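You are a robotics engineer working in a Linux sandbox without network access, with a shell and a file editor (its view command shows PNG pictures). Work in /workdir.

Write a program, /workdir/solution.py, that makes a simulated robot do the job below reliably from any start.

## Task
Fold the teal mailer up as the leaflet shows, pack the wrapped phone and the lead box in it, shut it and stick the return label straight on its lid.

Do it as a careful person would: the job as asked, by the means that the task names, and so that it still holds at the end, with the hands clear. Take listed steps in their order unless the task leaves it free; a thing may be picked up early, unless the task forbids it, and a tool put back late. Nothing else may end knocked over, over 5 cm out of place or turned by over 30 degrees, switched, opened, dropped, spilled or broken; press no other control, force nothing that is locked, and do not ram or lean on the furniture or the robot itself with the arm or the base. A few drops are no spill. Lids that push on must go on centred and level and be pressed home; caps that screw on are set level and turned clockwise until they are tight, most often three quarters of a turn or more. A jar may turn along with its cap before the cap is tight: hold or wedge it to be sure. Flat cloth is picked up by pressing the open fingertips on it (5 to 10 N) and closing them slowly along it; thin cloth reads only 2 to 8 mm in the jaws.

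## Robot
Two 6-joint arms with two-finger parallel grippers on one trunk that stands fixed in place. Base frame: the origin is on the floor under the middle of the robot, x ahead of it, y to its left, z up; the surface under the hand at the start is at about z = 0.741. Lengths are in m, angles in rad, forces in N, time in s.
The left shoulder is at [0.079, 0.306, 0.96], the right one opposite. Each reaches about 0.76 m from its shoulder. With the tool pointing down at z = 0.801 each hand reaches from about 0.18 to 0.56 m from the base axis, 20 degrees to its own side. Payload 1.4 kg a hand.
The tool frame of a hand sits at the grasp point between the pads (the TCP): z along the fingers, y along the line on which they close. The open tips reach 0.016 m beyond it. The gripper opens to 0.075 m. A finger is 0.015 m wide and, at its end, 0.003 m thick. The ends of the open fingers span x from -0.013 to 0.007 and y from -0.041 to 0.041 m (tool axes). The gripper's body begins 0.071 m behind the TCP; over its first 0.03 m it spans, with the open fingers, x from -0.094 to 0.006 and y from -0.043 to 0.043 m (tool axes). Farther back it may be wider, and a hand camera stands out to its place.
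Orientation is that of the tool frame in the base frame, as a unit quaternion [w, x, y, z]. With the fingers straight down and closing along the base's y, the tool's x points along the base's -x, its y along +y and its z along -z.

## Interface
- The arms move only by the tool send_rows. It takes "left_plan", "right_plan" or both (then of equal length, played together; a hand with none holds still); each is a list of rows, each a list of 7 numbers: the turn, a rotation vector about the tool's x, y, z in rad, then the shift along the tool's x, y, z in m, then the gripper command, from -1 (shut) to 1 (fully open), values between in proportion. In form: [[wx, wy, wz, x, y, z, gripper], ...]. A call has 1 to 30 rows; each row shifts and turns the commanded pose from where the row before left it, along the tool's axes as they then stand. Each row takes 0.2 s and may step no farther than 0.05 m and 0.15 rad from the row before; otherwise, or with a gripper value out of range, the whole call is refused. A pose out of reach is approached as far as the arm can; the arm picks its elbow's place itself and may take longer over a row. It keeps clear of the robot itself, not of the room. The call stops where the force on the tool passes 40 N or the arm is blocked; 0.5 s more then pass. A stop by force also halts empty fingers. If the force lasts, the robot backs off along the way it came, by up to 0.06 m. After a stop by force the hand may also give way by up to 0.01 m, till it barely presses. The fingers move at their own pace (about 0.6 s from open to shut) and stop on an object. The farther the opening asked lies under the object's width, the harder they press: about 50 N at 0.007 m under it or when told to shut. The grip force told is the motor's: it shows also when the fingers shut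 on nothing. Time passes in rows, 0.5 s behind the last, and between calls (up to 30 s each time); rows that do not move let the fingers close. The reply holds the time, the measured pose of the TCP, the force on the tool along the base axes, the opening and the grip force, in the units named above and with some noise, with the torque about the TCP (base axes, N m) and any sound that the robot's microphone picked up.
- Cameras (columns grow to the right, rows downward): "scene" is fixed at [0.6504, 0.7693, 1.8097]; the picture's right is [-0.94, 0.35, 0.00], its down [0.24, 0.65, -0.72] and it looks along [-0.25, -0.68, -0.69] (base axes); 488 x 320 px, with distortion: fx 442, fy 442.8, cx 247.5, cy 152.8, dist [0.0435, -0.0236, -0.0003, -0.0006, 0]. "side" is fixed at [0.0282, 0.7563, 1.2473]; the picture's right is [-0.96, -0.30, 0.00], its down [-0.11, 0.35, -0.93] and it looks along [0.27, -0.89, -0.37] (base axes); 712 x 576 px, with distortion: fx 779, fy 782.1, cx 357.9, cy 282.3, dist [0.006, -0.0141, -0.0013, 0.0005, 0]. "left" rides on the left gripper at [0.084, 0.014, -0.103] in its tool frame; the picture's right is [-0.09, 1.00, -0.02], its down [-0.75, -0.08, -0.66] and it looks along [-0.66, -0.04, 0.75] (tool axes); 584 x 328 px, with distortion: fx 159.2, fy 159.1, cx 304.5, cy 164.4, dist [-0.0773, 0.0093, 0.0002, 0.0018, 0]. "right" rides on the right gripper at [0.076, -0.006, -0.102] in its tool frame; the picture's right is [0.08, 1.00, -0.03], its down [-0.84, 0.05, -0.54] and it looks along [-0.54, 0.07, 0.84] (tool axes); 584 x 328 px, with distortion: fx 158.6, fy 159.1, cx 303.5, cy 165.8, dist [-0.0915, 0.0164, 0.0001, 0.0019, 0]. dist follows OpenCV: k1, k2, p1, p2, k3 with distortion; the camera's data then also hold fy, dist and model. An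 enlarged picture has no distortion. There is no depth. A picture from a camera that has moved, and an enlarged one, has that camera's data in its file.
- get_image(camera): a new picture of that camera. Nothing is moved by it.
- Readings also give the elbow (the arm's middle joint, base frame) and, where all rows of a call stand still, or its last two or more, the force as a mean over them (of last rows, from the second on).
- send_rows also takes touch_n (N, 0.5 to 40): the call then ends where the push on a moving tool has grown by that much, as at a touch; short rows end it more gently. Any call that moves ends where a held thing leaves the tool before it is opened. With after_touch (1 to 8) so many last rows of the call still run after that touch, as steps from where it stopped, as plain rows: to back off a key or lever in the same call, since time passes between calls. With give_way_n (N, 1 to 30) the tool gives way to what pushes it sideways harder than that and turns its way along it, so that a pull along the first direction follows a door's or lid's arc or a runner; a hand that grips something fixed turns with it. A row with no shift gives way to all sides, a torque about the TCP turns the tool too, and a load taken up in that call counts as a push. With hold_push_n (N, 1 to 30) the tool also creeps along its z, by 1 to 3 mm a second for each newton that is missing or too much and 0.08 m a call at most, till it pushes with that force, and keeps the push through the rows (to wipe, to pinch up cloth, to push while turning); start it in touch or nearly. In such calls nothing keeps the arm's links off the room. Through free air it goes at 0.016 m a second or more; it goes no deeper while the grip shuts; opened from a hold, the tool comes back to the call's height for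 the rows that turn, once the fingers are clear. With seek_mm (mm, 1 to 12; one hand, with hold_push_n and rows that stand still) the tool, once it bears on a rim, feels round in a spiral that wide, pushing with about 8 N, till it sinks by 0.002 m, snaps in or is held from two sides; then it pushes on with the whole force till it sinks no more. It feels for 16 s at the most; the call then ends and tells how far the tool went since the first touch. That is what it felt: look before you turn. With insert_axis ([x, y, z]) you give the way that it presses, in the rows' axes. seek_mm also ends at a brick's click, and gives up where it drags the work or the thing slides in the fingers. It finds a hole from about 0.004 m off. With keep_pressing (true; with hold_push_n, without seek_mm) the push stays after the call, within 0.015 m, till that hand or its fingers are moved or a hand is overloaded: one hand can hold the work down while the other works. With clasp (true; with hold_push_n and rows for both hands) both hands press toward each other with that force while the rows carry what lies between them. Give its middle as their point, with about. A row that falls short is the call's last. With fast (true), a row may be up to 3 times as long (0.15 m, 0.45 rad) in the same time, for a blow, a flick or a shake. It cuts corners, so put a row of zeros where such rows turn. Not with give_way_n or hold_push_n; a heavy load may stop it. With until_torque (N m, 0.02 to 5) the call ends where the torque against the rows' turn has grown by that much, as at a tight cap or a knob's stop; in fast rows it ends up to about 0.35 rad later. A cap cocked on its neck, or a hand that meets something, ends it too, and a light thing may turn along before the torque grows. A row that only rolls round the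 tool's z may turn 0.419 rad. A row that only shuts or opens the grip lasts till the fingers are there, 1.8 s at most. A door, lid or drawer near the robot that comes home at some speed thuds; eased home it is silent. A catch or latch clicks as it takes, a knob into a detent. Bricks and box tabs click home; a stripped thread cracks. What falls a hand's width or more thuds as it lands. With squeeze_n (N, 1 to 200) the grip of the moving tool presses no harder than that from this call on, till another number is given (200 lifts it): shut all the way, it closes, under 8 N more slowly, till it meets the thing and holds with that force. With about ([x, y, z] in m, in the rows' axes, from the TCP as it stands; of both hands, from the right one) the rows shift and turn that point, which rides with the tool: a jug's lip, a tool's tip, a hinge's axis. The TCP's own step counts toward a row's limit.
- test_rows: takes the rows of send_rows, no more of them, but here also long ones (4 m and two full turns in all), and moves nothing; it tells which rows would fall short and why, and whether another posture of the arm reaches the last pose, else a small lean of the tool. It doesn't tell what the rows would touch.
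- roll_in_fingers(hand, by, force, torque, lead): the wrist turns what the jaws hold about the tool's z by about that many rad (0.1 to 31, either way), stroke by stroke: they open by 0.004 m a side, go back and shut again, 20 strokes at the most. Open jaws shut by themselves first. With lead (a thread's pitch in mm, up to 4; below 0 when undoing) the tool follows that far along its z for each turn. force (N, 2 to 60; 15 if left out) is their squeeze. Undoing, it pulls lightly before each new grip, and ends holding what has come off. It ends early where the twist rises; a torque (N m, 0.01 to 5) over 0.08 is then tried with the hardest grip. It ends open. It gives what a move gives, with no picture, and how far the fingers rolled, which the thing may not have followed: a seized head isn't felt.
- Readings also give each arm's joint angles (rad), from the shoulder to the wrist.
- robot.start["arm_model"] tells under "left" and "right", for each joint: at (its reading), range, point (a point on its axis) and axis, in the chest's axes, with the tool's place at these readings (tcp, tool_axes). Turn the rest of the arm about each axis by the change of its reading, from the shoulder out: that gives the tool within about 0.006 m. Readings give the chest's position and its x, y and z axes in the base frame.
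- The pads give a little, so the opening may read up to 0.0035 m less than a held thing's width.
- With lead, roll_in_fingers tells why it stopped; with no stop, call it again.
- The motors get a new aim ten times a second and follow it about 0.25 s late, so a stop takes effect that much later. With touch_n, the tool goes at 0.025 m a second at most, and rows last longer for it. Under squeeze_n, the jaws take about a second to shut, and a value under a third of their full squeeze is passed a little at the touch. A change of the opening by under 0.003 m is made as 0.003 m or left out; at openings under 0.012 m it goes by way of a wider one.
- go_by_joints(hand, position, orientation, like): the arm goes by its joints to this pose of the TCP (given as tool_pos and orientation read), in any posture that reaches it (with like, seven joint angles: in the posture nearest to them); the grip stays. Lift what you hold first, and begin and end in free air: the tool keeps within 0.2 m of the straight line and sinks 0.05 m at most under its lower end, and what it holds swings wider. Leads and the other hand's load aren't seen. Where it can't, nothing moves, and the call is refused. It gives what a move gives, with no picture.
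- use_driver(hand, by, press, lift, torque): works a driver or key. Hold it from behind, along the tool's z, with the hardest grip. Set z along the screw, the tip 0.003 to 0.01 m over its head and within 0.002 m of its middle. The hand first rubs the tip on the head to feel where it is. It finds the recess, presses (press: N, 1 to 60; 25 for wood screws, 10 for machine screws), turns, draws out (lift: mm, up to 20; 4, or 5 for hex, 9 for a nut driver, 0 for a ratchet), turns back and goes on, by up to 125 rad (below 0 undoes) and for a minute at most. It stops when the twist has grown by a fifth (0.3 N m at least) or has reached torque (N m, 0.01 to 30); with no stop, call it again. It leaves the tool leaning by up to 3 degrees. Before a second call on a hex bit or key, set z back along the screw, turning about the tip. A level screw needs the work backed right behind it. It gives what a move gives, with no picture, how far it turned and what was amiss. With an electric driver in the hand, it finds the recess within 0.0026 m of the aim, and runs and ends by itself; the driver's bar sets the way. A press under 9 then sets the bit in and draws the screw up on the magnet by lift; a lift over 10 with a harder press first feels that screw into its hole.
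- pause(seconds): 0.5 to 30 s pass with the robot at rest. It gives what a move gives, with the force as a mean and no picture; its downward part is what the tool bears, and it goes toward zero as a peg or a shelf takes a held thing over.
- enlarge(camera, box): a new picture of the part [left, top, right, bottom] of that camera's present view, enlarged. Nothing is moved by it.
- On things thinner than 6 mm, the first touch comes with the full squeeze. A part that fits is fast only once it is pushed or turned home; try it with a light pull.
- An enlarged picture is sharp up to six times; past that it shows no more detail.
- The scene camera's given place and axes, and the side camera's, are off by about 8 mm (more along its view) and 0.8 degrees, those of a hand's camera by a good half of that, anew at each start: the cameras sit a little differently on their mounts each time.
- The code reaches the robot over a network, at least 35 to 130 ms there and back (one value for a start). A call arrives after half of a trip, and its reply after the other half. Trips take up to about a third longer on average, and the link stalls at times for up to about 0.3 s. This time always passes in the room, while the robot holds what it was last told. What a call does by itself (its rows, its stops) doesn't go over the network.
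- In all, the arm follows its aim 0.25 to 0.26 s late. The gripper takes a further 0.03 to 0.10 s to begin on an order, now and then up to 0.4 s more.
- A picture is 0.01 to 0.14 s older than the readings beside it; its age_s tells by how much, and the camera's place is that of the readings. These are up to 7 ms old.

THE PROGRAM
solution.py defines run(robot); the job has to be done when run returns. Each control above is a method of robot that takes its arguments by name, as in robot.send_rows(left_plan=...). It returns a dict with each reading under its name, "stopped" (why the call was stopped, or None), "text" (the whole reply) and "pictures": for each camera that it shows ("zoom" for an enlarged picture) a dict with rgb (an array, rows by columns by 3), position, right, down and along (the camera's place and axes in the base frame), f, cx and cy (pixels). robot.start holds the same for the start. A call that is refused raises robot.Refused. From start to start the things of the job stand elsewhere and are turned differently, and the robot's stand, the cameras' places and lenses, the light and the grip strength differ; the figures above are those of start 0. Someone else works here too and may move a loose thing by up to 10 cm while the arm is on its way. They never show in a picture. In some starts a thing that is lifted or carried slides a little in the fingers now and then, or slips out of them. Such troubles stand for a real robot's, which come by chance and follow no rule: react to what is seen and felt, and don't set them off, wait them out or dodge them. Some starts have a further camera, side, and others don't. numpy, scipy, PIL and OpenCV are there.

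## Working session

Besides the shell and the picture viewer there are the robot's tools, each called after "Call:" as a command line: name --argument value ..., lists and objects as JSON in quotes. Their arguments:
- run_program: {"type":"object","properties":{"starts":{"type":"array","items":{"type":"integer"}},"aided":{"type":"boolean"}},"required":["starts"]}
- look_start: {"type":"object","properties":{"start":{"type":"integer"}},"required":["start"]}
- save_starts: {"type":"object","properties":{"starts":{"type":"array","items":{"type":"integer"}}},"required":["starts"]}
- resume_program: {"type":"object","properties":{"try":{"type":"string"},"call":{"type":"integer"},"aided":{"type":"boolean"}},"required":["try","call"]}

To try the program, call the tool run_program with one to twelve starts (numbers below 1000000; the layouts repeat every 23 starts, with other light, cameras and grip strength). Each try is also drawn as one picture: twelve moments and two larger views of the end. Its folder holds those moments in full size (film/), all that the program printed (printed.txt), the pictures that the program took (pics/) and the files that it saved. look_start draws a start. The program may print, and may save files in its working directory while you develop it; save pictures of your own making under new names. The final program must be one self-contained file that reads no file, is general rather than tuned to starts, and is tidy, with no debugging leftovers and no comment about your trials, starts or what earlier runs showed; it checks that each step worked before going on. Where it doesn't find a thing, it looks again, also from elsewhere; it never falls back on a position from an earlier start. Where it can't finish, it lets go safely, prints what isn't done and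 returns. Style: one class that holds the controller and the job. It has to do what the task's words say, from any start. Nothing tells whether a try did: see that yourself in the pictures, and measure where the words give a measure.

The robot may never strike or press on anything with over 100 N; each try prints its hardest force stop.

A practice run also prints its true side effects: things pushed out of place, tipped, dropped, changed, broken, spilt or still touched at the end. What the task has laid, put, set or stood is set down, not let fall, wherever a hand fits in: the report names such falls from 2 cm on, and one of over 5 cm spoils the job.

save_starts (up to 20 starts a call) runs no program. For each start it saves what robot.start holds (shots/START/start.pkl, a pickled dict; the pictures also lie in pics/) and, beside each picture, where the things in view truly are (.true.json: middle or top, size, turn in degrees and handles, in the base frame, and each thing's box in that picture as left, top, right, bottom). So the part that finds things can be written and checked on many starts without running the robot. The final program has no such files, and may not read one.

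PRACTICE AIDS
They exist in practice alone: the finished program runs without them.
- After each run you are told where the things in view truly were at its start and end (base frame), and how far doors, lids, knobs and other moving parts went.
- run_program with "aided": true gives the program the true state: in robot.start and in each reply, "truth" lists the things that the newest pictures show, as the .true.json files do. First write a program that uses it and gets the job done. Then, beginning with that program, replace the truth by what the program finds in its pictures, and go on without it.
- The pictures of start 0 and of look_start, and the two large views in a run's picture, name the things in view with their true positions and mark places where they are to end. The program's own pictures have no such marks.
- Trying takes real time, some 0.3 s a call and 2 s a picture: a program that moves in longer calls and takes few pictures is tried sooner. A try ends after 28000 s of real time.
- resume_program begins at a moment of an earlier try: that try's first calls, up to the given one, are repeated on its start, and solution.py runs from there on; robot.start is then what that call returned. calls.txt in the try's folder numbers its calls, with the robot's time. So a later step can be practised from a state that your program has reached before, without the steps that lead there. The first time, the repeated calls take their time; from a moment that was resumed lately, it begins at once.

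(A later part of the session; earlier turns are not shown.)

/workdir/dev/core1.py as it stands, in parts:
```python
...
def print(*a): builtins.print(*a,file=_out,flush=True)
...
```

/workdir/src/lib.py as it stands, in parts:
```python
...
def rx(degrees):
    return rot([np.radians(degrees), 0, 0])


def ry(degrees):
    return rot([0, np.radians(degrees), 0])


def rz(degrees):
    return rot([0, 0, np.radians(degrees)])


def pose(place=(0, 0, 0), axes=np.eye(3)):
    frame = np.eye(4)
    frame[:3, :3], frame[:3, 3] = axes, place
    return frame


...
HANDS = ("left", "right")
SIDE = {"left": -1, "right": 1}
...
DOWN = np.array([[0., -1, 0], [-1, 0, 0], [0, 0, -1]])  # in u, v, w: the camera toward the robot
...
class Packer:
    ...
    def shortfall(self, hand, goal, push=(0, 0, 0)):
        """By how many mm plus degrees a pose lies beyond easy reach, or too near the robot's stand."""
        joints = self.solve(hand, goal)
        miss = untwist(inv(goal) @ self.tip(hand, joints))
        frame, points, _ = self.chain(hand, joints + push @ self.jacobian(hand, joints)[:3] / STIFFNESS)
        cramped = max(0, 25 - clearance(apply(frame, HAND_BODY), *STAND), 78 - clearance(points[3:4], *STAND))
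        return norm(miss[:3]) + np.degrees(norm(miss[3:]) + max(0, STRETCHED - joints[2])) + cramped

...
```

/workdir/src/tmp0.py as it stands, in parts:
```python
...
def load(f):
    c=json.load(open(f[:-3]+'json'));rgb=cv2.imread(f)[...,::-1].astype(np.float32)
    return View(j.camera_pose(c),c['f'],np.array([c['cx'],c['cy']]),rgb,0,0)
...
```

View /workdir/view/a.png

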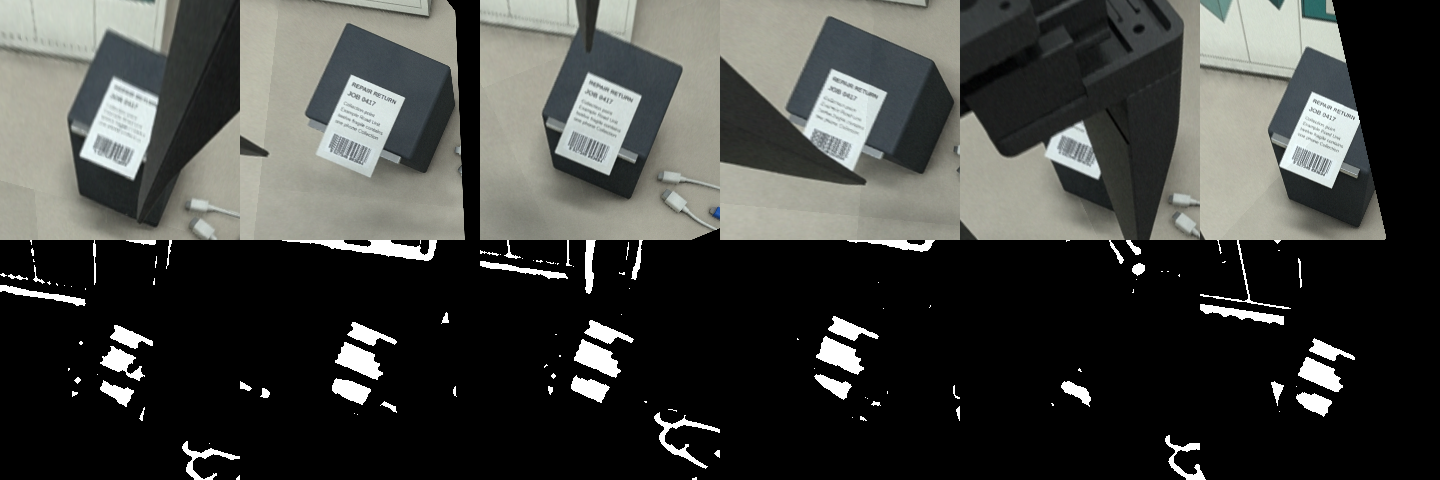

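View /workdir/view/b.png

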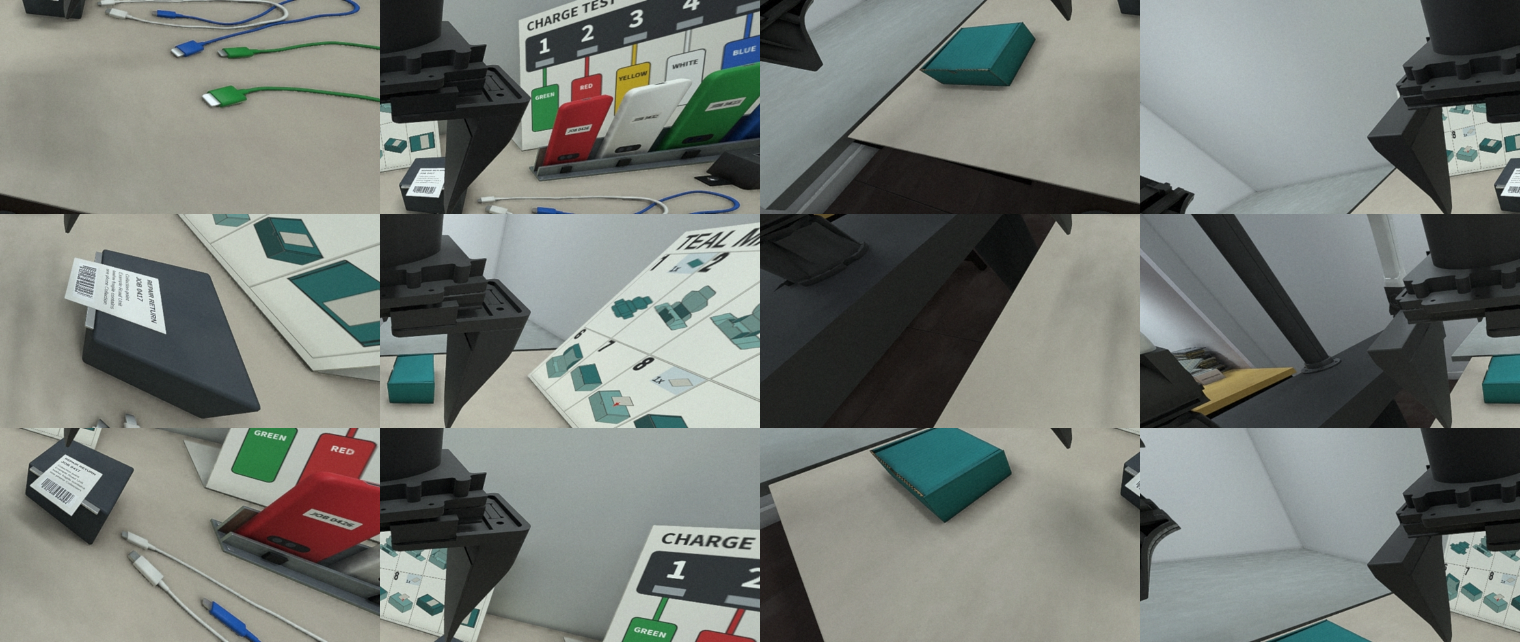

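```bash
cd /workdir; dev/T <<'E'
import json
j=job('084','fail');Z=j.box[2,3]
def grasp(hand,pitch,swing): 
    s=SIDE[hand];return pose((0,-32,0),rx(90-pitch)@ry(s*swing)@rz(s*90)@DOWN)
SW=(-45,-30,-15,0,15,30,45,60,75)
for X,Y in ((435,65),(400,0)):
  for p in (15,30,45): print('place',X,Y,p,[round(j.shortfall('right',pose((X,Y-22,Z+70),rz(-90))@grasp('right',p,a))) for a in SW])
LAY={}
for s in range(23):
    T={}
    for f in glob.glob(f'/workdir/shots/{s}/pics/*.true.json'):
        d=json.load(open(f))
        for t in (d if isinstance(d,list) else d.get('things',d)): T[t['name']]=t
    LAY[s]=T;t=T['return label'];top=pose((*(1e3*np.array(t['centre'][:2])),Z+74),rz(t['yaw']))
    print(s,top[:2,3].round(),t['yaw'],*['%s%d:%s'%(h[0],p,''.join('#' if j.shortfall(h,top@grasp(h,p,a))<1 else '.' for a in SW)) for h in HANDS[::-1] for p in (15,30,45)])
pickle.dump(LAY,open('/workdir/dev/layouts.pkl','wb'))
E
```

```text
place 435 65 15 [25, 10, 0, 0, 17, 22, 12, 7, 7]
place 435 65 30 [26, 11, 0, 0, 0, 0, 0, 0, 2]
place 435 65 45 [28, 13, 0, 0, 0, 0, 0, 0, 0]
place 400 0 15 [11, 0, 0, 23, 42, 38, 24, 13, 11]
place 400 0 30 [8, 0, 0, 0, 0, 0, 4, 4, 6]
place 400 0 45 [8, 0, 0, 0, 0, 0, 0, 0, 1]
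0 [ 363. -404.] -117.0 r15:#........ r30:###...... r45:#######.. l15:......### l30:.....#### l45:......###
1 [ 577. -269.] -122.0 r15:.#####... r30:.######## r45:.######## l15:...#####. l30:....###.. l45:.........
2 [ 472. -371.] -109.0 r15:###....#. r30:########. r45:########. l15:......##. l30:......##. l45:.........
3 [ 403. -345.] -67.0 r15:......... r30:......... r45:###...... l15:......... l30:.......## l45:.......##
4 [ 609. -317.] -79.0 r15:######... r30:######... r45:######... l15:......... l30:......... l45:.........
5 [ 560. -257.] -119.0 r15:.#####... r30:.######## r45:.######## l15:...#####. l30:....####. l45:.....##..
6 [ 497. -329.] -93.0 r15:##....#.. r30:#######.. r45:#######.. l15:......### l30:......### l45:.......##
7 [ 515. -289.] -116.0 r15:.###..... r30:######### r45:######### l15:...###### l30:....##### l45:.....####
8 [ 566. -201.] -99.0 r15:#####..## r30:######### r45:######### l15:...###### l30:....##### l45:.....####
9 [ 339. -304.] -105.0 r15:......... r30:#........ r45:####..... l15:........# l30:......### l45:....#####
10 [ 481. -386.] -92.0 r15:#....#... r30:######... r45:######... l15:......... l30:......... l45:.........
11 [ 525. -250.] -115.0 r15:.####.... r30:.######## r45:.######## l15:...###### l30:...###### l45:....#####
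12 [ 534. -435.] -103.0 r15:###..##.. r30:#######.. r45:#######.. l15:......... l30:......... l45:.........
13 [ 586. -318.] -114.0 r15:######.## r30:######### r45:.######## l15:......... l30:......... l45:.........
14 [ 521. -296.] -110.0 r15:####....# r30:######### r45:######### l15:....##### l30:.....#### l45:......###
15 [ 378. -382.] -110.0 r15:##....... r30:###...#.. r45:#######.. l15:......### l30:.....#### l45:......###
16 [ 457. -393.] -75.0 r15:......... r30:####..... r45:###...... l15:......... l30:......... l45:.........
17 [ 547. -322.] -118.0 r15:#####.... r30:######### r45:######### l15:.....##.. l30:......#.. l45:.........
18 [ 488. -373.] -86.0 r15:#....#... r30:#####.... r45:#####.... l15:......... l30:......... l45:.........
19 [ 564. -318.] -109.0 r15:#####..## r30:######### r45:######### l15:......#.. l30:......... l45:.........
20 [ 376. -322.] -71.0 r15:......... r30:......... r45:#..#..... l15:......... l30:......... l45:.......##
21 [ 580. -275.] -62.0 r15:#####.... r30:#####.... r45:####..... l15:......... l30:........# l45:........#
22 [ 489. -388.] -98.0 r15:##....#.. r30:######... r45:######... l15:......... l30:......... l45:.........
```

```bash
cd /workdir/src; wc -l *.py; cat a_head.py b_ctl.py
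```

```text
   277 a_head.py
   272 b_ctl.py
    15 build.py
   274 c_see.py
   138 d_things.py
   108 dev.py
   401 e_fold.py
  1411 lib.py
    89 off.py
     7 rep.py
    11 tfind.py
    12 tlook.py
    17 tmp0.py
    49 x_exp.py
  3081 total
"""Fold the teal mailer, pack it, shut it and stick the return label on its lid.

Lengths are in mm and angles in degrees, except joint angles and rotation vectors (rad).
The mailer's frame lies in the middle of its base: u to the right, v toward the lid, w up.
A hand's pose is that of the point between its fingertips.
"""
import re
from collections import namedtuple
from itertools import product
from types import SimpleNamespace

import cv2
import numpy as np
from numpy.linalg import inv, norm
from scipy.optimize import least_squares
from scipy.spatial.transform import Rotation

# ---------------------------------------------------------------- geometry


def sin(degrees):
    return np.sin(np.radians(degrees))


def cos(degrees):
    return np.cos(np.radians(degrees))


def rot(vector):
    return cv2.Rodrigues(np.array(vector, float))[0]


def log(matrix):
    return Rotation.from_matrix(matrix).as_rotvec()


def rx(degrees):
    return rot([np.radians(degrees), 0, 0])


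def ry(degrees):
    return rot([0, np.radians(degrees), 0])


def rz(degrees):
    return rot([0, 0, np.radians(degrees)])


def pose(place=(0, 0, 0), axes=np.eye(3)):
    frame = np.eye(4)
    frame[:3, :3], frame[:3, 3] = axes, place
    return frame


def twist(six):
    return pose(six[:3], rot(six[3:6]))


def untwist(frame):
    return np.r_[frame[:3, 3], log(frame[:3, :3])]


def apply(frame, points):
    return np.asarray(points, float) @ frame[:3, :3].T + frame[:3, 3]


def squared(axes):
    """The rotation nearest to three rounded axes."""
    left, _, right = np.linalg.svd(np.array(axes, float).T)
    return left @ right


def heading(frame):
    return np.degrees(np.arctan2(frame[1, 0], frame[0, 0]))


def wrap(degrees, period=360):
    return (degrees + period / 2) % period - period / 2


def blend(first, second, share):
    turn = log(first[:3, :3].T @ second[:3, :3])
    return pose(first[:3, 3] + share * (second - first)[:3, 3], first[:3, :3] @ rot(share * turn))


def raised(frame, height):
    return pose((0, 0, height)) @ frame


def lattice(low, high, spacing):
    return np.array(list(product(*[np.linspace(a, b, 1 + int(np.ceil((b - a) / spacing))) for a, b in zip(low, high)])))


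def clearance(points, top, size):
    """How far points stay from a cuboid that is given by the pose of its top; below 0 inside it."""
    beyond = abs(apply(inv(top), points) + (0, 0, size[2] / 2)) - np.divide(size, 2)
    return (norm(np.maximum(beyond, 0), axis=1) + np.minimum(beyond.max(1), 0)).min()


def footprint(top, size):
    return apply(top, lattice((-size[0] / 2, -size[1] / 2, -size[2]), (size[0] / 2, size[1] / 2, -size[2]), 15))


# ---------------------------------------------------------------- the robot

HANDS = ("left", "right")
SIDE = {"left": -1, "right": 1}
OTHER = {"left": "right", "right": "left"}
JOINTS = [0, 1, 3, 4, 5, 6]
TIP = pose((0, 0, 16))
WRIST = (-44, 0, -182)
OPEN = 75
STAND = pose((0, 0, 850)), (286, 720, 850)  # the top and the size of what the arms stand on
STRETCHED = 0.55  # the elbow's angle where the arm is all but straight
DOWN = np.array([[0., -1, 0], [-1, 0, 0], [0, 0, -1]])  # in u, v, w: the camera toward the robot
STIFFNESS = np.array([80, 80, 80, 10, 10, 10]) * 1e3  # N mm / rad
DEAD_BAND = np.array([7, 19, 13, 12, 14, 13]) * 1e-3  # rad by which friction holds a joint back
LAG = np.array([0, 0, 0, 0.45, 0.45, 0.45])  # rows by which the wrist trails the other joints
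LINK_MASS = np.array([1.47, 0.98, 0.47, 0.4, 0.6])
# Usual size of an arm's errors: joint zeros, sag per N m, gear scale, backlash, camera mount.
ERROR_SIZE = np.array([[0.03] * 6, [0.003] * 3 + [0.02] * 3, [0.008] * 6, [0.002] * 6,
                       [4] * 3 + [0.008] * 3])

FINGER = [(0, -6, 2.3), (-14, -18, 4.5), (-28, -30, 6.7), (-47, -47, 14), (-61, -70, 20), (-70, -98, 24)]  # z, x, thickness
FINGER = np.array([(x, y, z) for z in np.arange(0, -71, -3.5)
                   for edge, thick in [[np.interp(-z, -np.array(FINGER)[:, 0], np.array(FINGER)[:, k]) for k in (1, 2)]]
                   for x in np.linspace(edge, 6, 2 - int(edge / 10)) for y in (0, thick)])
HAND_BODY = np.vstack([lattice((-98, -41, -108), (6, 41, -86), 25), lattice((-70, -26, -210), (-18, 26, -130), 26),
                       lattice((70, -25, -150), (103, 25, -112), 40)])

Aim = namedtuple("Aim", "pose gap push", defaults=(None, (0, 0, 0)))
View = namedtuple("View", "pose f centre rgb teal vote")

# ---------------------------------------------------------------- the mailer

CARD = 0.75  # half the card's thickness
Panel = namedtuple("Panel", "parent hinge outward outline")


def cut_blank():
    """The panels of the flat blank, parents first."""
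    def across(half):
        return half + [(-u, v) for u, v in half[::-1]]

    def along(half):
        return half + [(u, -v) for u, v in half[::-1]]

    ear = [(88.5, 58.5), (135.8, 58.5), (140, 62.6), (140, 96.5), (114.8, 110.5), (88.5, 112.2)]
    wing = [(82.5, 116.6), (91, 117.7), (99.3, 121.5), (107.5, 128.1), (115.7, 136.9), (124, 148.6),
            (132.3, 162.6), (132.3, 201.3), (82.5, 219.3)]
    front = [(88.5, -56), (88.5, -113.6), (10.5, -113.6), (9, -108.5), (5.2, -104.5), (1, -103.2)]
    tuck = [(78.3, 224), (78.3, 255), (76.8, 263.3), (72.6, 270.1), (65.7, 274.7), (57.5, 276.3)]
    panels = {
        "base": Panel(None, (0, 0), (0, 0), across([(90.8, -56), (90.8, 56)])),
        "front wall": Panel("base", (0, -56), (0, -1), across(front)),
        "back wall": Panel("base", (0, 56), (0, 1), across([(88.5, 56), (88.5, 114)])),
        "lid": Panel("back wall", (0, 114), (0, 1), across([(82.5, 114), (82.5, 224)])),
        "tuck flap": Panel("lid", (0, 224), (0, 1), across(tuck))}
    for side, sign in SIDE.items():
        for name, parent, outline in (
                ("front ear", "front wall", [(u, -v) for u, v in ear]),
                ("back ear", "back wall", ear),
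                ("lid wing", "lid", wing),
                ("outer wall", "base", along([(90.8, 56.7), (148.7, 56.7)])),
                ("wall top", side + " outer wall", along([(148.7, 53.8), (153.6, 53.8)])),
                ("inner wall", side + " wall top", along([(153.6, 53.5), (209.4, 50.5)]))):
            outline = [(sign * u, v) for u, v in outline]
            panels[f"{side} {name}"] = Panel(parent, outline[0], (sign, 0), outline)
    return panels


PANELS = cut_blank()
NAMES = list(PANELS)


def panel_frames(folds):
    """For each panel, the motion that takes it from the flat blank to where the folds put it."""
    frames = {None: np.eye(4)}
    for name, panel in PANELS.items():
        turn = rot(np.radians(folds.get(name, 0)) * np.array([panel.outward[1], -panel.outward[0], 0]))
        hinge = np.array([*panel.hinge, 0])
        frames[name] = frames[panel.parent] @ pose(hinge - turn @ hinge, turn)
    return np.array([frames[name] for name in NAMES])


def hangs_on(name, other):
    return name is not None and (name == other or hangs_on(PANELS[name].parent, other))


def draw_blank():
    chart = np.full((1200, 1200), 255, np.uint8)
    for index, panel in enumerate(PANELS.values()):
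        cv2.fillPoly(chart, [np.int32(np.round(np.array(panel.outline) * 2 + 600))], index)
    return chart


CHART = draw_blank()
CARRIES = np.array([[hangs_on(name, other) for name in NAMES] for other in NAMES])


def panel_at(points):
    """The index of the panel at points of the flat blank, 255 beside it."""
    cell = np.clip(points[..., :2] * 2 + 600.5, 0, 1199).astype(int)
    return CHART[cell[..., 1], cell[..., 0]]


def sample_edges(spacing=5):
    """Points on the panels' outlines: place, tangent, outward normal, panel, hinge (0 if cut)."""
    rows = []
    for index, panel in enumerate(PANELS.values()):
        corners = np.c_[panel.outline, np.zeros(len(panel.outline))]
        sense = np.sign(cv2.contourArea(np.float32(panel.outline), True))
        for start, end in zip(corners, np.roll(corners, -1, 0)):
            count = int(norm(end - start) / spacing)
            for k in range(count):
                place = start + (end - start) * (k + 0.5) / count
                tangent = (end - start) / norm(end - start)
                outward = sense * np.cross(tangent, [0, 0, 1])
                beyond = int(panel_at(place + outward))
                rows.append((place, tangent, outward, index, 0 if beyond == 255 else max(index, beyond)))
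    return SimpleNamespace(**dict(zip(("place", "tangent", "outward", "panel", "hinge"),
                                      map(np.array, zip(*rows)))))


EDGES = sample_edges()


# ---------------------------------------------------------------- the loose things


def closing(image, size):
    return cv2.morphologyEx(image, cv2.MORPH_CLOSE, cv2.getStructuringElement(cv2.MORPH_ELLIPSE, (size, size)))


def pink(rgb):
    redness = (rgb[..., 0] - rgb[..., 1]) / (rgb[..., 0] + rgb[..., 1] + 60)
    redness -= np.median(np.r_[0, redness[(rgb.min(2) > 60) & (abs(redness) < 0.1)]])
    return closing(np.uint8(redness > 0.6 * np.median(np.r_[0.15, redness[redness > 0.1]])), 25)


def printed(rgb):
    """Where there is print with something pale all round it."""
    paper = closing(rgb, 13) + 10
    level = paper[..., :2].min(2)
    even = cv2.erode(level, np.ones((7, 7))) > 0.8 * cv2.dilate(level, np.ones((7, 7)))
    pale = (level > 70) & (level > 0.72 * paper[..., :2].max(2))
    return closing(np.uint8(even & pale & (rgb[..., 0] + 10 < 0.92 * paper[..., 0])), 7)


# A thing is known by a mark on its top: a test for the mark's pixels, and the mark's length and width.
Thing = namedtuple("Thing", "name size mark mark_size squeeze")
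PHONE = Thing("wrapped phone", (138, 58, 17), pink, (138, 61), 20)
LEAD_BOX = Thing("lead box", (85, 45, 20), printed, (58, 17), 8)
LABEL = Thing("return label", (90, 60, 74), printed, (78, 50), 15)
# Where a hand looks for things from: x, y to its own side, height, lean out, lean back, roll.
LOOKOUTS = [(340, 270, 170, 10, 12, 0), (430, 300, 170, 12, 0, 90), (450, 250, 170, 0, 20, 20),
            (400, 400, 190, 0, 0, 90), (320, 330, 130, -5, -5, 30), (330, 210, 130, 15, 0, 60)]


class Unfinished(Exception):
    """A step of the job could not be done."""


class Packer:
    """The controller of both arms, their sight, and the job."""

    def __init__(self, robot):
        self.robot = robot
        self.reply = robot.start
        self.arms = {}
        for hand in HANDS:
            self.set_up_arm(hand)
        self.box = pose((360, -40, 741), rz(-90))
        self.folds = dict.fromkeys(NAMES, 0.0)
        self.locked = set()
        self.places = {}

    # ------------------------------------------------------------ kinematics

    def set_up_arm(self, hand):
        model = self.reply["arm_model"][hand]
        chest = np.array(self.reply["chest position"])
        axes = np.array(model["axis"])[JOINTS]
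        camera = self.robot.get_image(camera=hand)["pictures"][hand]
        self.arms[hand] = SimpleNamespace(
            zero=np.array(model["at"])[JOINTS], limits=np.array(model["range"])[JOINTS].T,
            points=1e3 * (np.array(model["point"])[JOINTS] + chest), axes=axes / norm(axes, axis=1)[:, None],
            tool=pose(1e3 * (model["tcp"] + chest), squared(model["tool_axes"])) @ TIP,
            mount=inv(self.read_pose(hand)) @ self.camera_pose(camera),
            lens=(camera["f"], np.array([camera["cx"], camera["cy"]]), np.array(camera["rgb"].shape[1::-1])),
            errors=np.zeros((5, 6)), base=np.eye(4), gap=OPEN)
        self.resync(hand)

    def read_pose(self, hand):
        w, x, y, z = self.reply[hand + "_orientation"]
        axes = Rotation.from_quat([x, y, z, w]).as_matrix()
        return pose(1e3 * np.array(self.reply[hand + "_tool_pos"]), axes) @ TIP

    def read_joints(self, hand):
        return np.array(self.reply[hand + "_joint angles"])[JOINTS]

    def resync(self, hand):
        """Take the arm's measured state as the commanded one, as the robot does after a stop."""
        arm = self.arms[hand]
        arm.command, arm.joints, arm.sent = self.read_pose(hand), self.read_joints(hand), self.read_joints(hand)
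        arm.sense, arm.push, arm.astray = np.zeros(6), np.zeros(3), False
        arm.goal = self.tip(hand)

    def chain(self, hand, joints):
        """The pose of an ideal arm's hand, and a point and the direction of each joint's axis."""
        arm = self.arms[hand]
        turn, shift, points, axes = np.eye(3), np.zeros(3), np.zeros((6, 3)), np.zeros((6, 3))
        for i in range(6):
            points[i], axes[i] = turn @ arm.points[i] + shift, turn @ arm.axes[i]
            turn = turn @ rot(arm.axes[i] * (joints[i] - arm.zero[i]))
            shift = points[i] - turn @ arm.points[i]
        return pose(shift, turn) @ arm.tool, points, axes

    def jacobian(self, hand, joints):
        frame, points, axes = self.chain(hand, joints)
        return np.vstack([np.cross(axes, frame[:3, 3] - points).T, axes.T])

    def error_terms(self, hand, joints, sense):
        """What the joints' errors are proportional to: one, load, travel, way of the last move."""
        frame, points, axes = self.chain(hand, joints)
        centres = np.vstack([(points[1:-1] + points[2:]) / 2, apply(frame, (-40, 0, -106))])
        load = np.zeros(6)
        for i in range(1, 6):
            moment = LINK_MASS[i - 1:] @ (centres[i - 1:] - points[i])
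            load[i] = 9.81e-3 * (axes[i, 1] * moment[0] - axes[i, 0] * moment[1])
        return np.array([np.ones(6), load, joints - self.arms[hand].zero, sense])

    def tip(self, hand, joints=None):
        """Where the hand truly is at these joint readings (the present ones if left out)."""
        arm = self.arms[hand]
        joints = self.read_joints(hand) if joints is None else joints
        offsets = (arm.errors[:4] * self.error_terms(hand, joints, arm.sense)).sum(0)
        return arm.base @ self.chain(hand, joints + offsets)[0]

    def rough_joints(self, hand, goal):
        mirror = np.array([1, SIDE[hand], 1])
        wrist = mirror * (apply(goal, WRIST) - self.arms[hand].points[0])
        swing = np.arctan2(wrist[1], wrist[0])
        x, _, z = (mirror * goal[:3, :3].T) @ rot([0, 0, swing])
        pitch = np.arctan2(z[0], -z[2])
        level = -np.array([np.cos(pitch), 0, np.sin(pitch)])
        return [swing, 0.4, 2, np.pi - 2.4 - pitch, np.arccos(z[1]), np.arctan2(x @ np.cross(z, level), x @ level)]

    def solve(self, hand, goal, joints=None):
        """Joint readings that put the hand at a pose; at a joint's limit the orientation gives way."""
        arm = self.arms[hand]
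        low, high = arm.limits[0] + 0.05, arm.limits[1] - 0.05
        low[2] = 0.7 * STRETCHED
        joints = np.clip(self.rough_joints(hand, goal) if joints is None else joints, low, high)
        weight = np.array([1, 1, 1, 30, 30, 30])
        for _ in range(30):
            now = self.tip(hand, joints)
            miss = weight * np.r_[(goal - now)[:3, 3], log(goal[:3, :3] @ now[:3, :3].T)]
            slope = weight[:, None] * self.jacobian(hand, joints)
            for _ in range(2):
                step = np.linalg.solve(slope.T @ slope + np.eye(6), slope.T @ miss)
                slope = slope * ~((joints <= low) & (step < 0) | (joints >= high) & (step > 0))
            joints = np.clip(joints + step / max(1, abs(step).max() / 0.4), low, high)
            if abs(step).max() < 1e-3:
                break
        return joints

    @staticmethod
    def bulk(aim):
        """Points on a hand's fingers, body and camera."""
        finger = FINGER + (0, aim.gap / 2, 0)
        return apply(aim.pose, np.vstack([finger, finger * (1, -1, 1), HAND_BODY]))

    def shortfall(self, hand, goal, push=(0, 0, 0)):
        """By how many mm plus degrees a pose lies beyond easy reach, or too near the robot's stand."""
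        joints = self.solve(hand, goal)
        miss = untwist(inv(goal) @ self.tip(hand, joints))
        frame, points, _ = self.chain(hand, joints + push @ self.jacobian(hand, joints)[:3] / STIFFNESS)
        cramped = max(0, 25 - clearance(apply(frame, HAND_BODY), *STAND), 78 - clearance(points[3:4], *STAND))
        return norm(miss[:3]) + np.degrees(norm(miss[3:]) + max(0, STRETCHED - joints[2])) + cramped

    # ------------------------------------------------------------ motion

    def move(self, hand, *aims, speed=100):
        return self.move_both({hand: aims}, speed)

    def move_both(self, paths, speed=100):
        """Take hands through aims on straight lines, in step; False if the robot stopped on the way."""
        tracks = {hand: [] for hand in paths}
        for aims in zip(*paths.values()):
            legs = {hand: aim if isinstance(aim, Aim) else Aim(aim) for hand, aim in zip(paths, aims)}
            count = max(self.row_count(hand, aim, speed) for hand, aim in legs.items())
            for hand, aim in legs.items():
                tracks[hand] += self.track(hand, aim, count)
        return self.send({hand: self.commands(hand, track) for hand, track in tracks.items()})

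    def row_count(self, hand, aim, speed):
        arm = self.arms[hand]
        change = untwist(inv(arm.goal) @ aim.pose)
        closing = 0 if aim.gap is None else abs(aim.gap - arm.gap)
        return int(np.ceil(max(0.5, norm(change[:3]) / (0.2 * speed), closing / min(20, 0.4 * speed),
                               norm(change[3:]) / min(0.13, 0.05 + speed / 2500), norm(aim.push - arm.push) / 4)))

    def track(self, hand, aim, count):
        """Joints, their step, the extra command against friction and load, and the gap, row by row."""
        arm = self.arms[hand]
        start, first = arm.goal, arm.joints
        gap = arm.gap if aim.gap is None else aim.gap
        wide = norm(log(start[:3, :3].T @ aim.pose[:3, :3])) > 1.2
        last = self.solve(hand, aim.pose) if wide else None
        rows = []
        for share in np.arange(1, count + 1) / count:
            goal = blend(start, aim.pose, share)
            if wide and share < 1:
                goal[:3, :3] = self.tip(hand, first + share * (last - first))[:3, :3]
            step = self.solve(hand, goal, arm.joints) - arm.joints if not np.allclose(start, aim.pose) else np.zeros(6)
            arm.joints = arm.joints + step
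            if norm((self.tip(hand, arm.joints) - goal)[:3, 3]) > 25:
                raise Unfinished(f"a place is out of the {hand} arm's reach")
            arm.sense = np.clip(arm.sense + np.clip(step / 0.0015, -1.2, 1.2), -1, 1)
            push = arm.push + share * (aim.push - arm.push)
            extra = arm.sense * DEAD_BAND + push @ self.jacobian(hand, arm.joints)[:3] / STIFFNESS
            rows.append((arm.joints, step, extra, arm.gap + share * (gap - arm.gap)))
        arm.goal, arm.gap, arm.push = aim.pose, gap, np.array(aim.push, float)
        return rows

    def commands(self, hand, track):
        """Commanded joints and gaps; the wrist is led by its lag, and each call is eased out."""
        rows = []
        for k, (joints, step, extra, gap) in enumerate(track):
            if k == len(track) - 1 or len(rows) % 30 == 28:
                rows += [(joints + extra - (0.3 - LAG * 2 / 3) * step, gap), (joints + extra, gap)]
            else:
                rows.append((joints + extra + LAG * (step + track[k + 1][1]) / 2, gap))
        return rows

    def send(self, plans):
        """Play commanded joints and gaps as rows; go on where a row falls short or a grip is lost."""
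        rows, marks = {hand: [] for hand in plans}, []
        for index, steps in enumerate(zip(*plans.values())):
            starts, ends = {hand: self.arms[hand].command @ inv(TIP) for hand in plans}, {}
            for hand, (joints, _) in zip(plans, steps):
                low, high = self.arms[hand].limits
                self.arms[hand].sent = np.clip(joints, low + 0.015, high - 0.015)
                self.arms[hand].command = self.chain(hand, self.arms[hand].sent)[0]
                ends[hand] = self.arms[hand].command @ inv(TIP)
            changes = [untwist(inv(starts[hand]) @ ends[hand]) for hand in plans]
            parts = 1 + int(max(max(norm(c[:3]) / 49, norm(c[3:]) / 0.149) for c in changes))
            stops = [{hand: blend(starts[hand], ends[hand], k / parts) for hand in plans} for k in range(parts + 1)]
            for before, after in zip(stops, stops[1:]):
                marks.append((index, after))
                for hand, (_, gap) in zip(plans, steps):
                    change = untwist(inv(before[hand]) @ after[hand])
                    rows[hand].append(np.r_[change[3:], change[:3] / 1e3, 2 * gap / OPEN - 1].clip(-1, 1).tolist())
        for k in range(0, len(marks), 30):
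            self.reply = self.robot.send_rows(**{hand + "_plan": rows[hand][k:k + 30] for hand in plans})
            slip = re.search(r"row (\d+).*left the tool", self.reply["text"])
            short = re.search(r"(left|right) hand out of reach.*?row (\d+)", self.reply["text"])
            if slip:
                index, rest = marks[k + int(slip[1]) - 1][0], {}
                for hand, arm in self.arms.items():
                    arm.command = self.read_pose(hand)
                    rest[hand] = plans.get(hand, [(arm.sent, arm.gap)] * (marks[-1][0] + 1))[index:]
                return self.send(rest)
            if self.reply["stopped"]:
                for hand in HANDS:
                    self.resync(hand)
                return False
            if short:
                index, reached = marks[k + int(short[2]) - 1]
                for hand in plans:
                    self.arms[hand].command, self.arms[hand].astray = reached[hand] @ TIP, True
                return self.send({hand: plan[index + 1:] for hand, plan in plans.items()})
        return True

    def settle(self, hand, tolerance=1.2):
        """Work off what friction has left between a free hand and its goal."""
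        arm = self.arms[hand]
        trim = np.zeros(6)
        for _ in range(4):
            miss = arm.joints - self.read_joints(hand)
            if norm(self.jacobian(hand, arm.joints)[:3] @ miss) < tolerance:
                break
            sense = np.where(abs(miss) > 0.002, np.sign(miss), arm.sense)
            trim = np.where(sense == arm.sense, trim + 0.8 * miss * (abs(miss) > 0.002), 0)
            arm.sense = sense
            self.send({hand: [(arm.joints + sense * DEAD_BAND + trim, arm.gap)] * 2})

    def grip(self, hand, gap):
        arm = self.arms[hand]
        return self.move(hand, Aim(arm.goal, gap, arm.push))

    def squeeze(self, hand, force, gap=0):
        """Close the fingers with a limited force; the opening that is left."""
        self.arms[hand].gap = gap
        self.reply = self.robot.send_rows(**{hand + "_plan": [[0] * 6 + [2 * gap / OPEN - 1]] * 2}, squeeze_n=force)
        return self.opening(hand)

    def release(self, hand, gap):
        self.squeeze(hand, 200, gap)

    def opening(self, hand):
        return 1e3 * self.reply[hand + "_finger_gap"]

    def wait(self, seconds):
        self.reply = self.robot.pause(seconds=seconds)

    def at(self, hand, u, v, w, out=0, back=0, roll=0, gap=0, finger=0, push=(0, 0, 0)):
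        """An aim in the mailer's frame, mirrored for the left hand, so that u runs to the hand's own side.

        The wrist leans by `out` to that side and by `back` toward the front; `roll` turns the camera
        to that side. The place is that of the outer (finger 1) or inner (-1) pad's end, or of their middle.
        """
        sign = SIDE[hand]
        frame = self.box @ pose((sign * u, v, w), ry(sign * out) @ rx(back) @ rz(sign * roll) @ DOWN)
        return Aim(frame @ pose((0, sign * finger * gap / 2, 0)), gap,
                   self.box[:3, :3] @ np.multiply(push, (sign, 1, 1)))

    def recommand(self, hand):
        """Make the robot's commanded pose the one reckoned here again."""
        arm = self.arms[hand]
        tool = arm.command @ inv(TIP)
        try:
            self.reply = self.robot.go_by_joints(
                hand=hand, position=(tool[:3, 3] / 1e3).tolist(), like=np.insert(arm.sent, 2, 0).tolist(),
                orientation=np.roll(Rotation.from_matrix(tool[:3, :3]).as_quat(), 1).tolist())
        except self.robot.Refused as why:
            self.note('refused', why)
            arm.command = self.chain(hand, self.read_joints(hand) + arm.sense * DEAD_BAND)[0]
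        arm.astray = False

    def fly(self, hand, aim, height):
        """Go up to a height over the table, across, and down to an aim."""
        arm, level = self.arms[hand], self.box[2, 3] + height
        over = [raised(frame, max(0, level - frame[2, 3])) for frame in (arm.goal, aim.pose)]
        if not np.allclose(over[0], arm.goal) or arm.push.any():
            self.move(hand, over[0], speed=200)
        if arm.astray or norm((self.tip(hand) - arm.goal)[:3, 3]) > 12:  # the robot's command is not the one reckoned
            self.note('astray', hand, arm.astray, (self.tip(hand) - arm.goal)[:3, 3])
            self.recommand(hand)
        return self.move(hand, over[0], Aim(over[1], aim.gap), aim, speed=200)

    def rest_pose(self, hand):
        sign = SIDE[hand]
        return pose((330, -30 - 290 * sign, self.box[2, 3] + 210), rz(-90) @ ry(20 * sign) @ rx(10) @ DOWN)

    def park(self, hand):
        self.fly(hand, Aim(self.rest_pose(hand)), 180)
```

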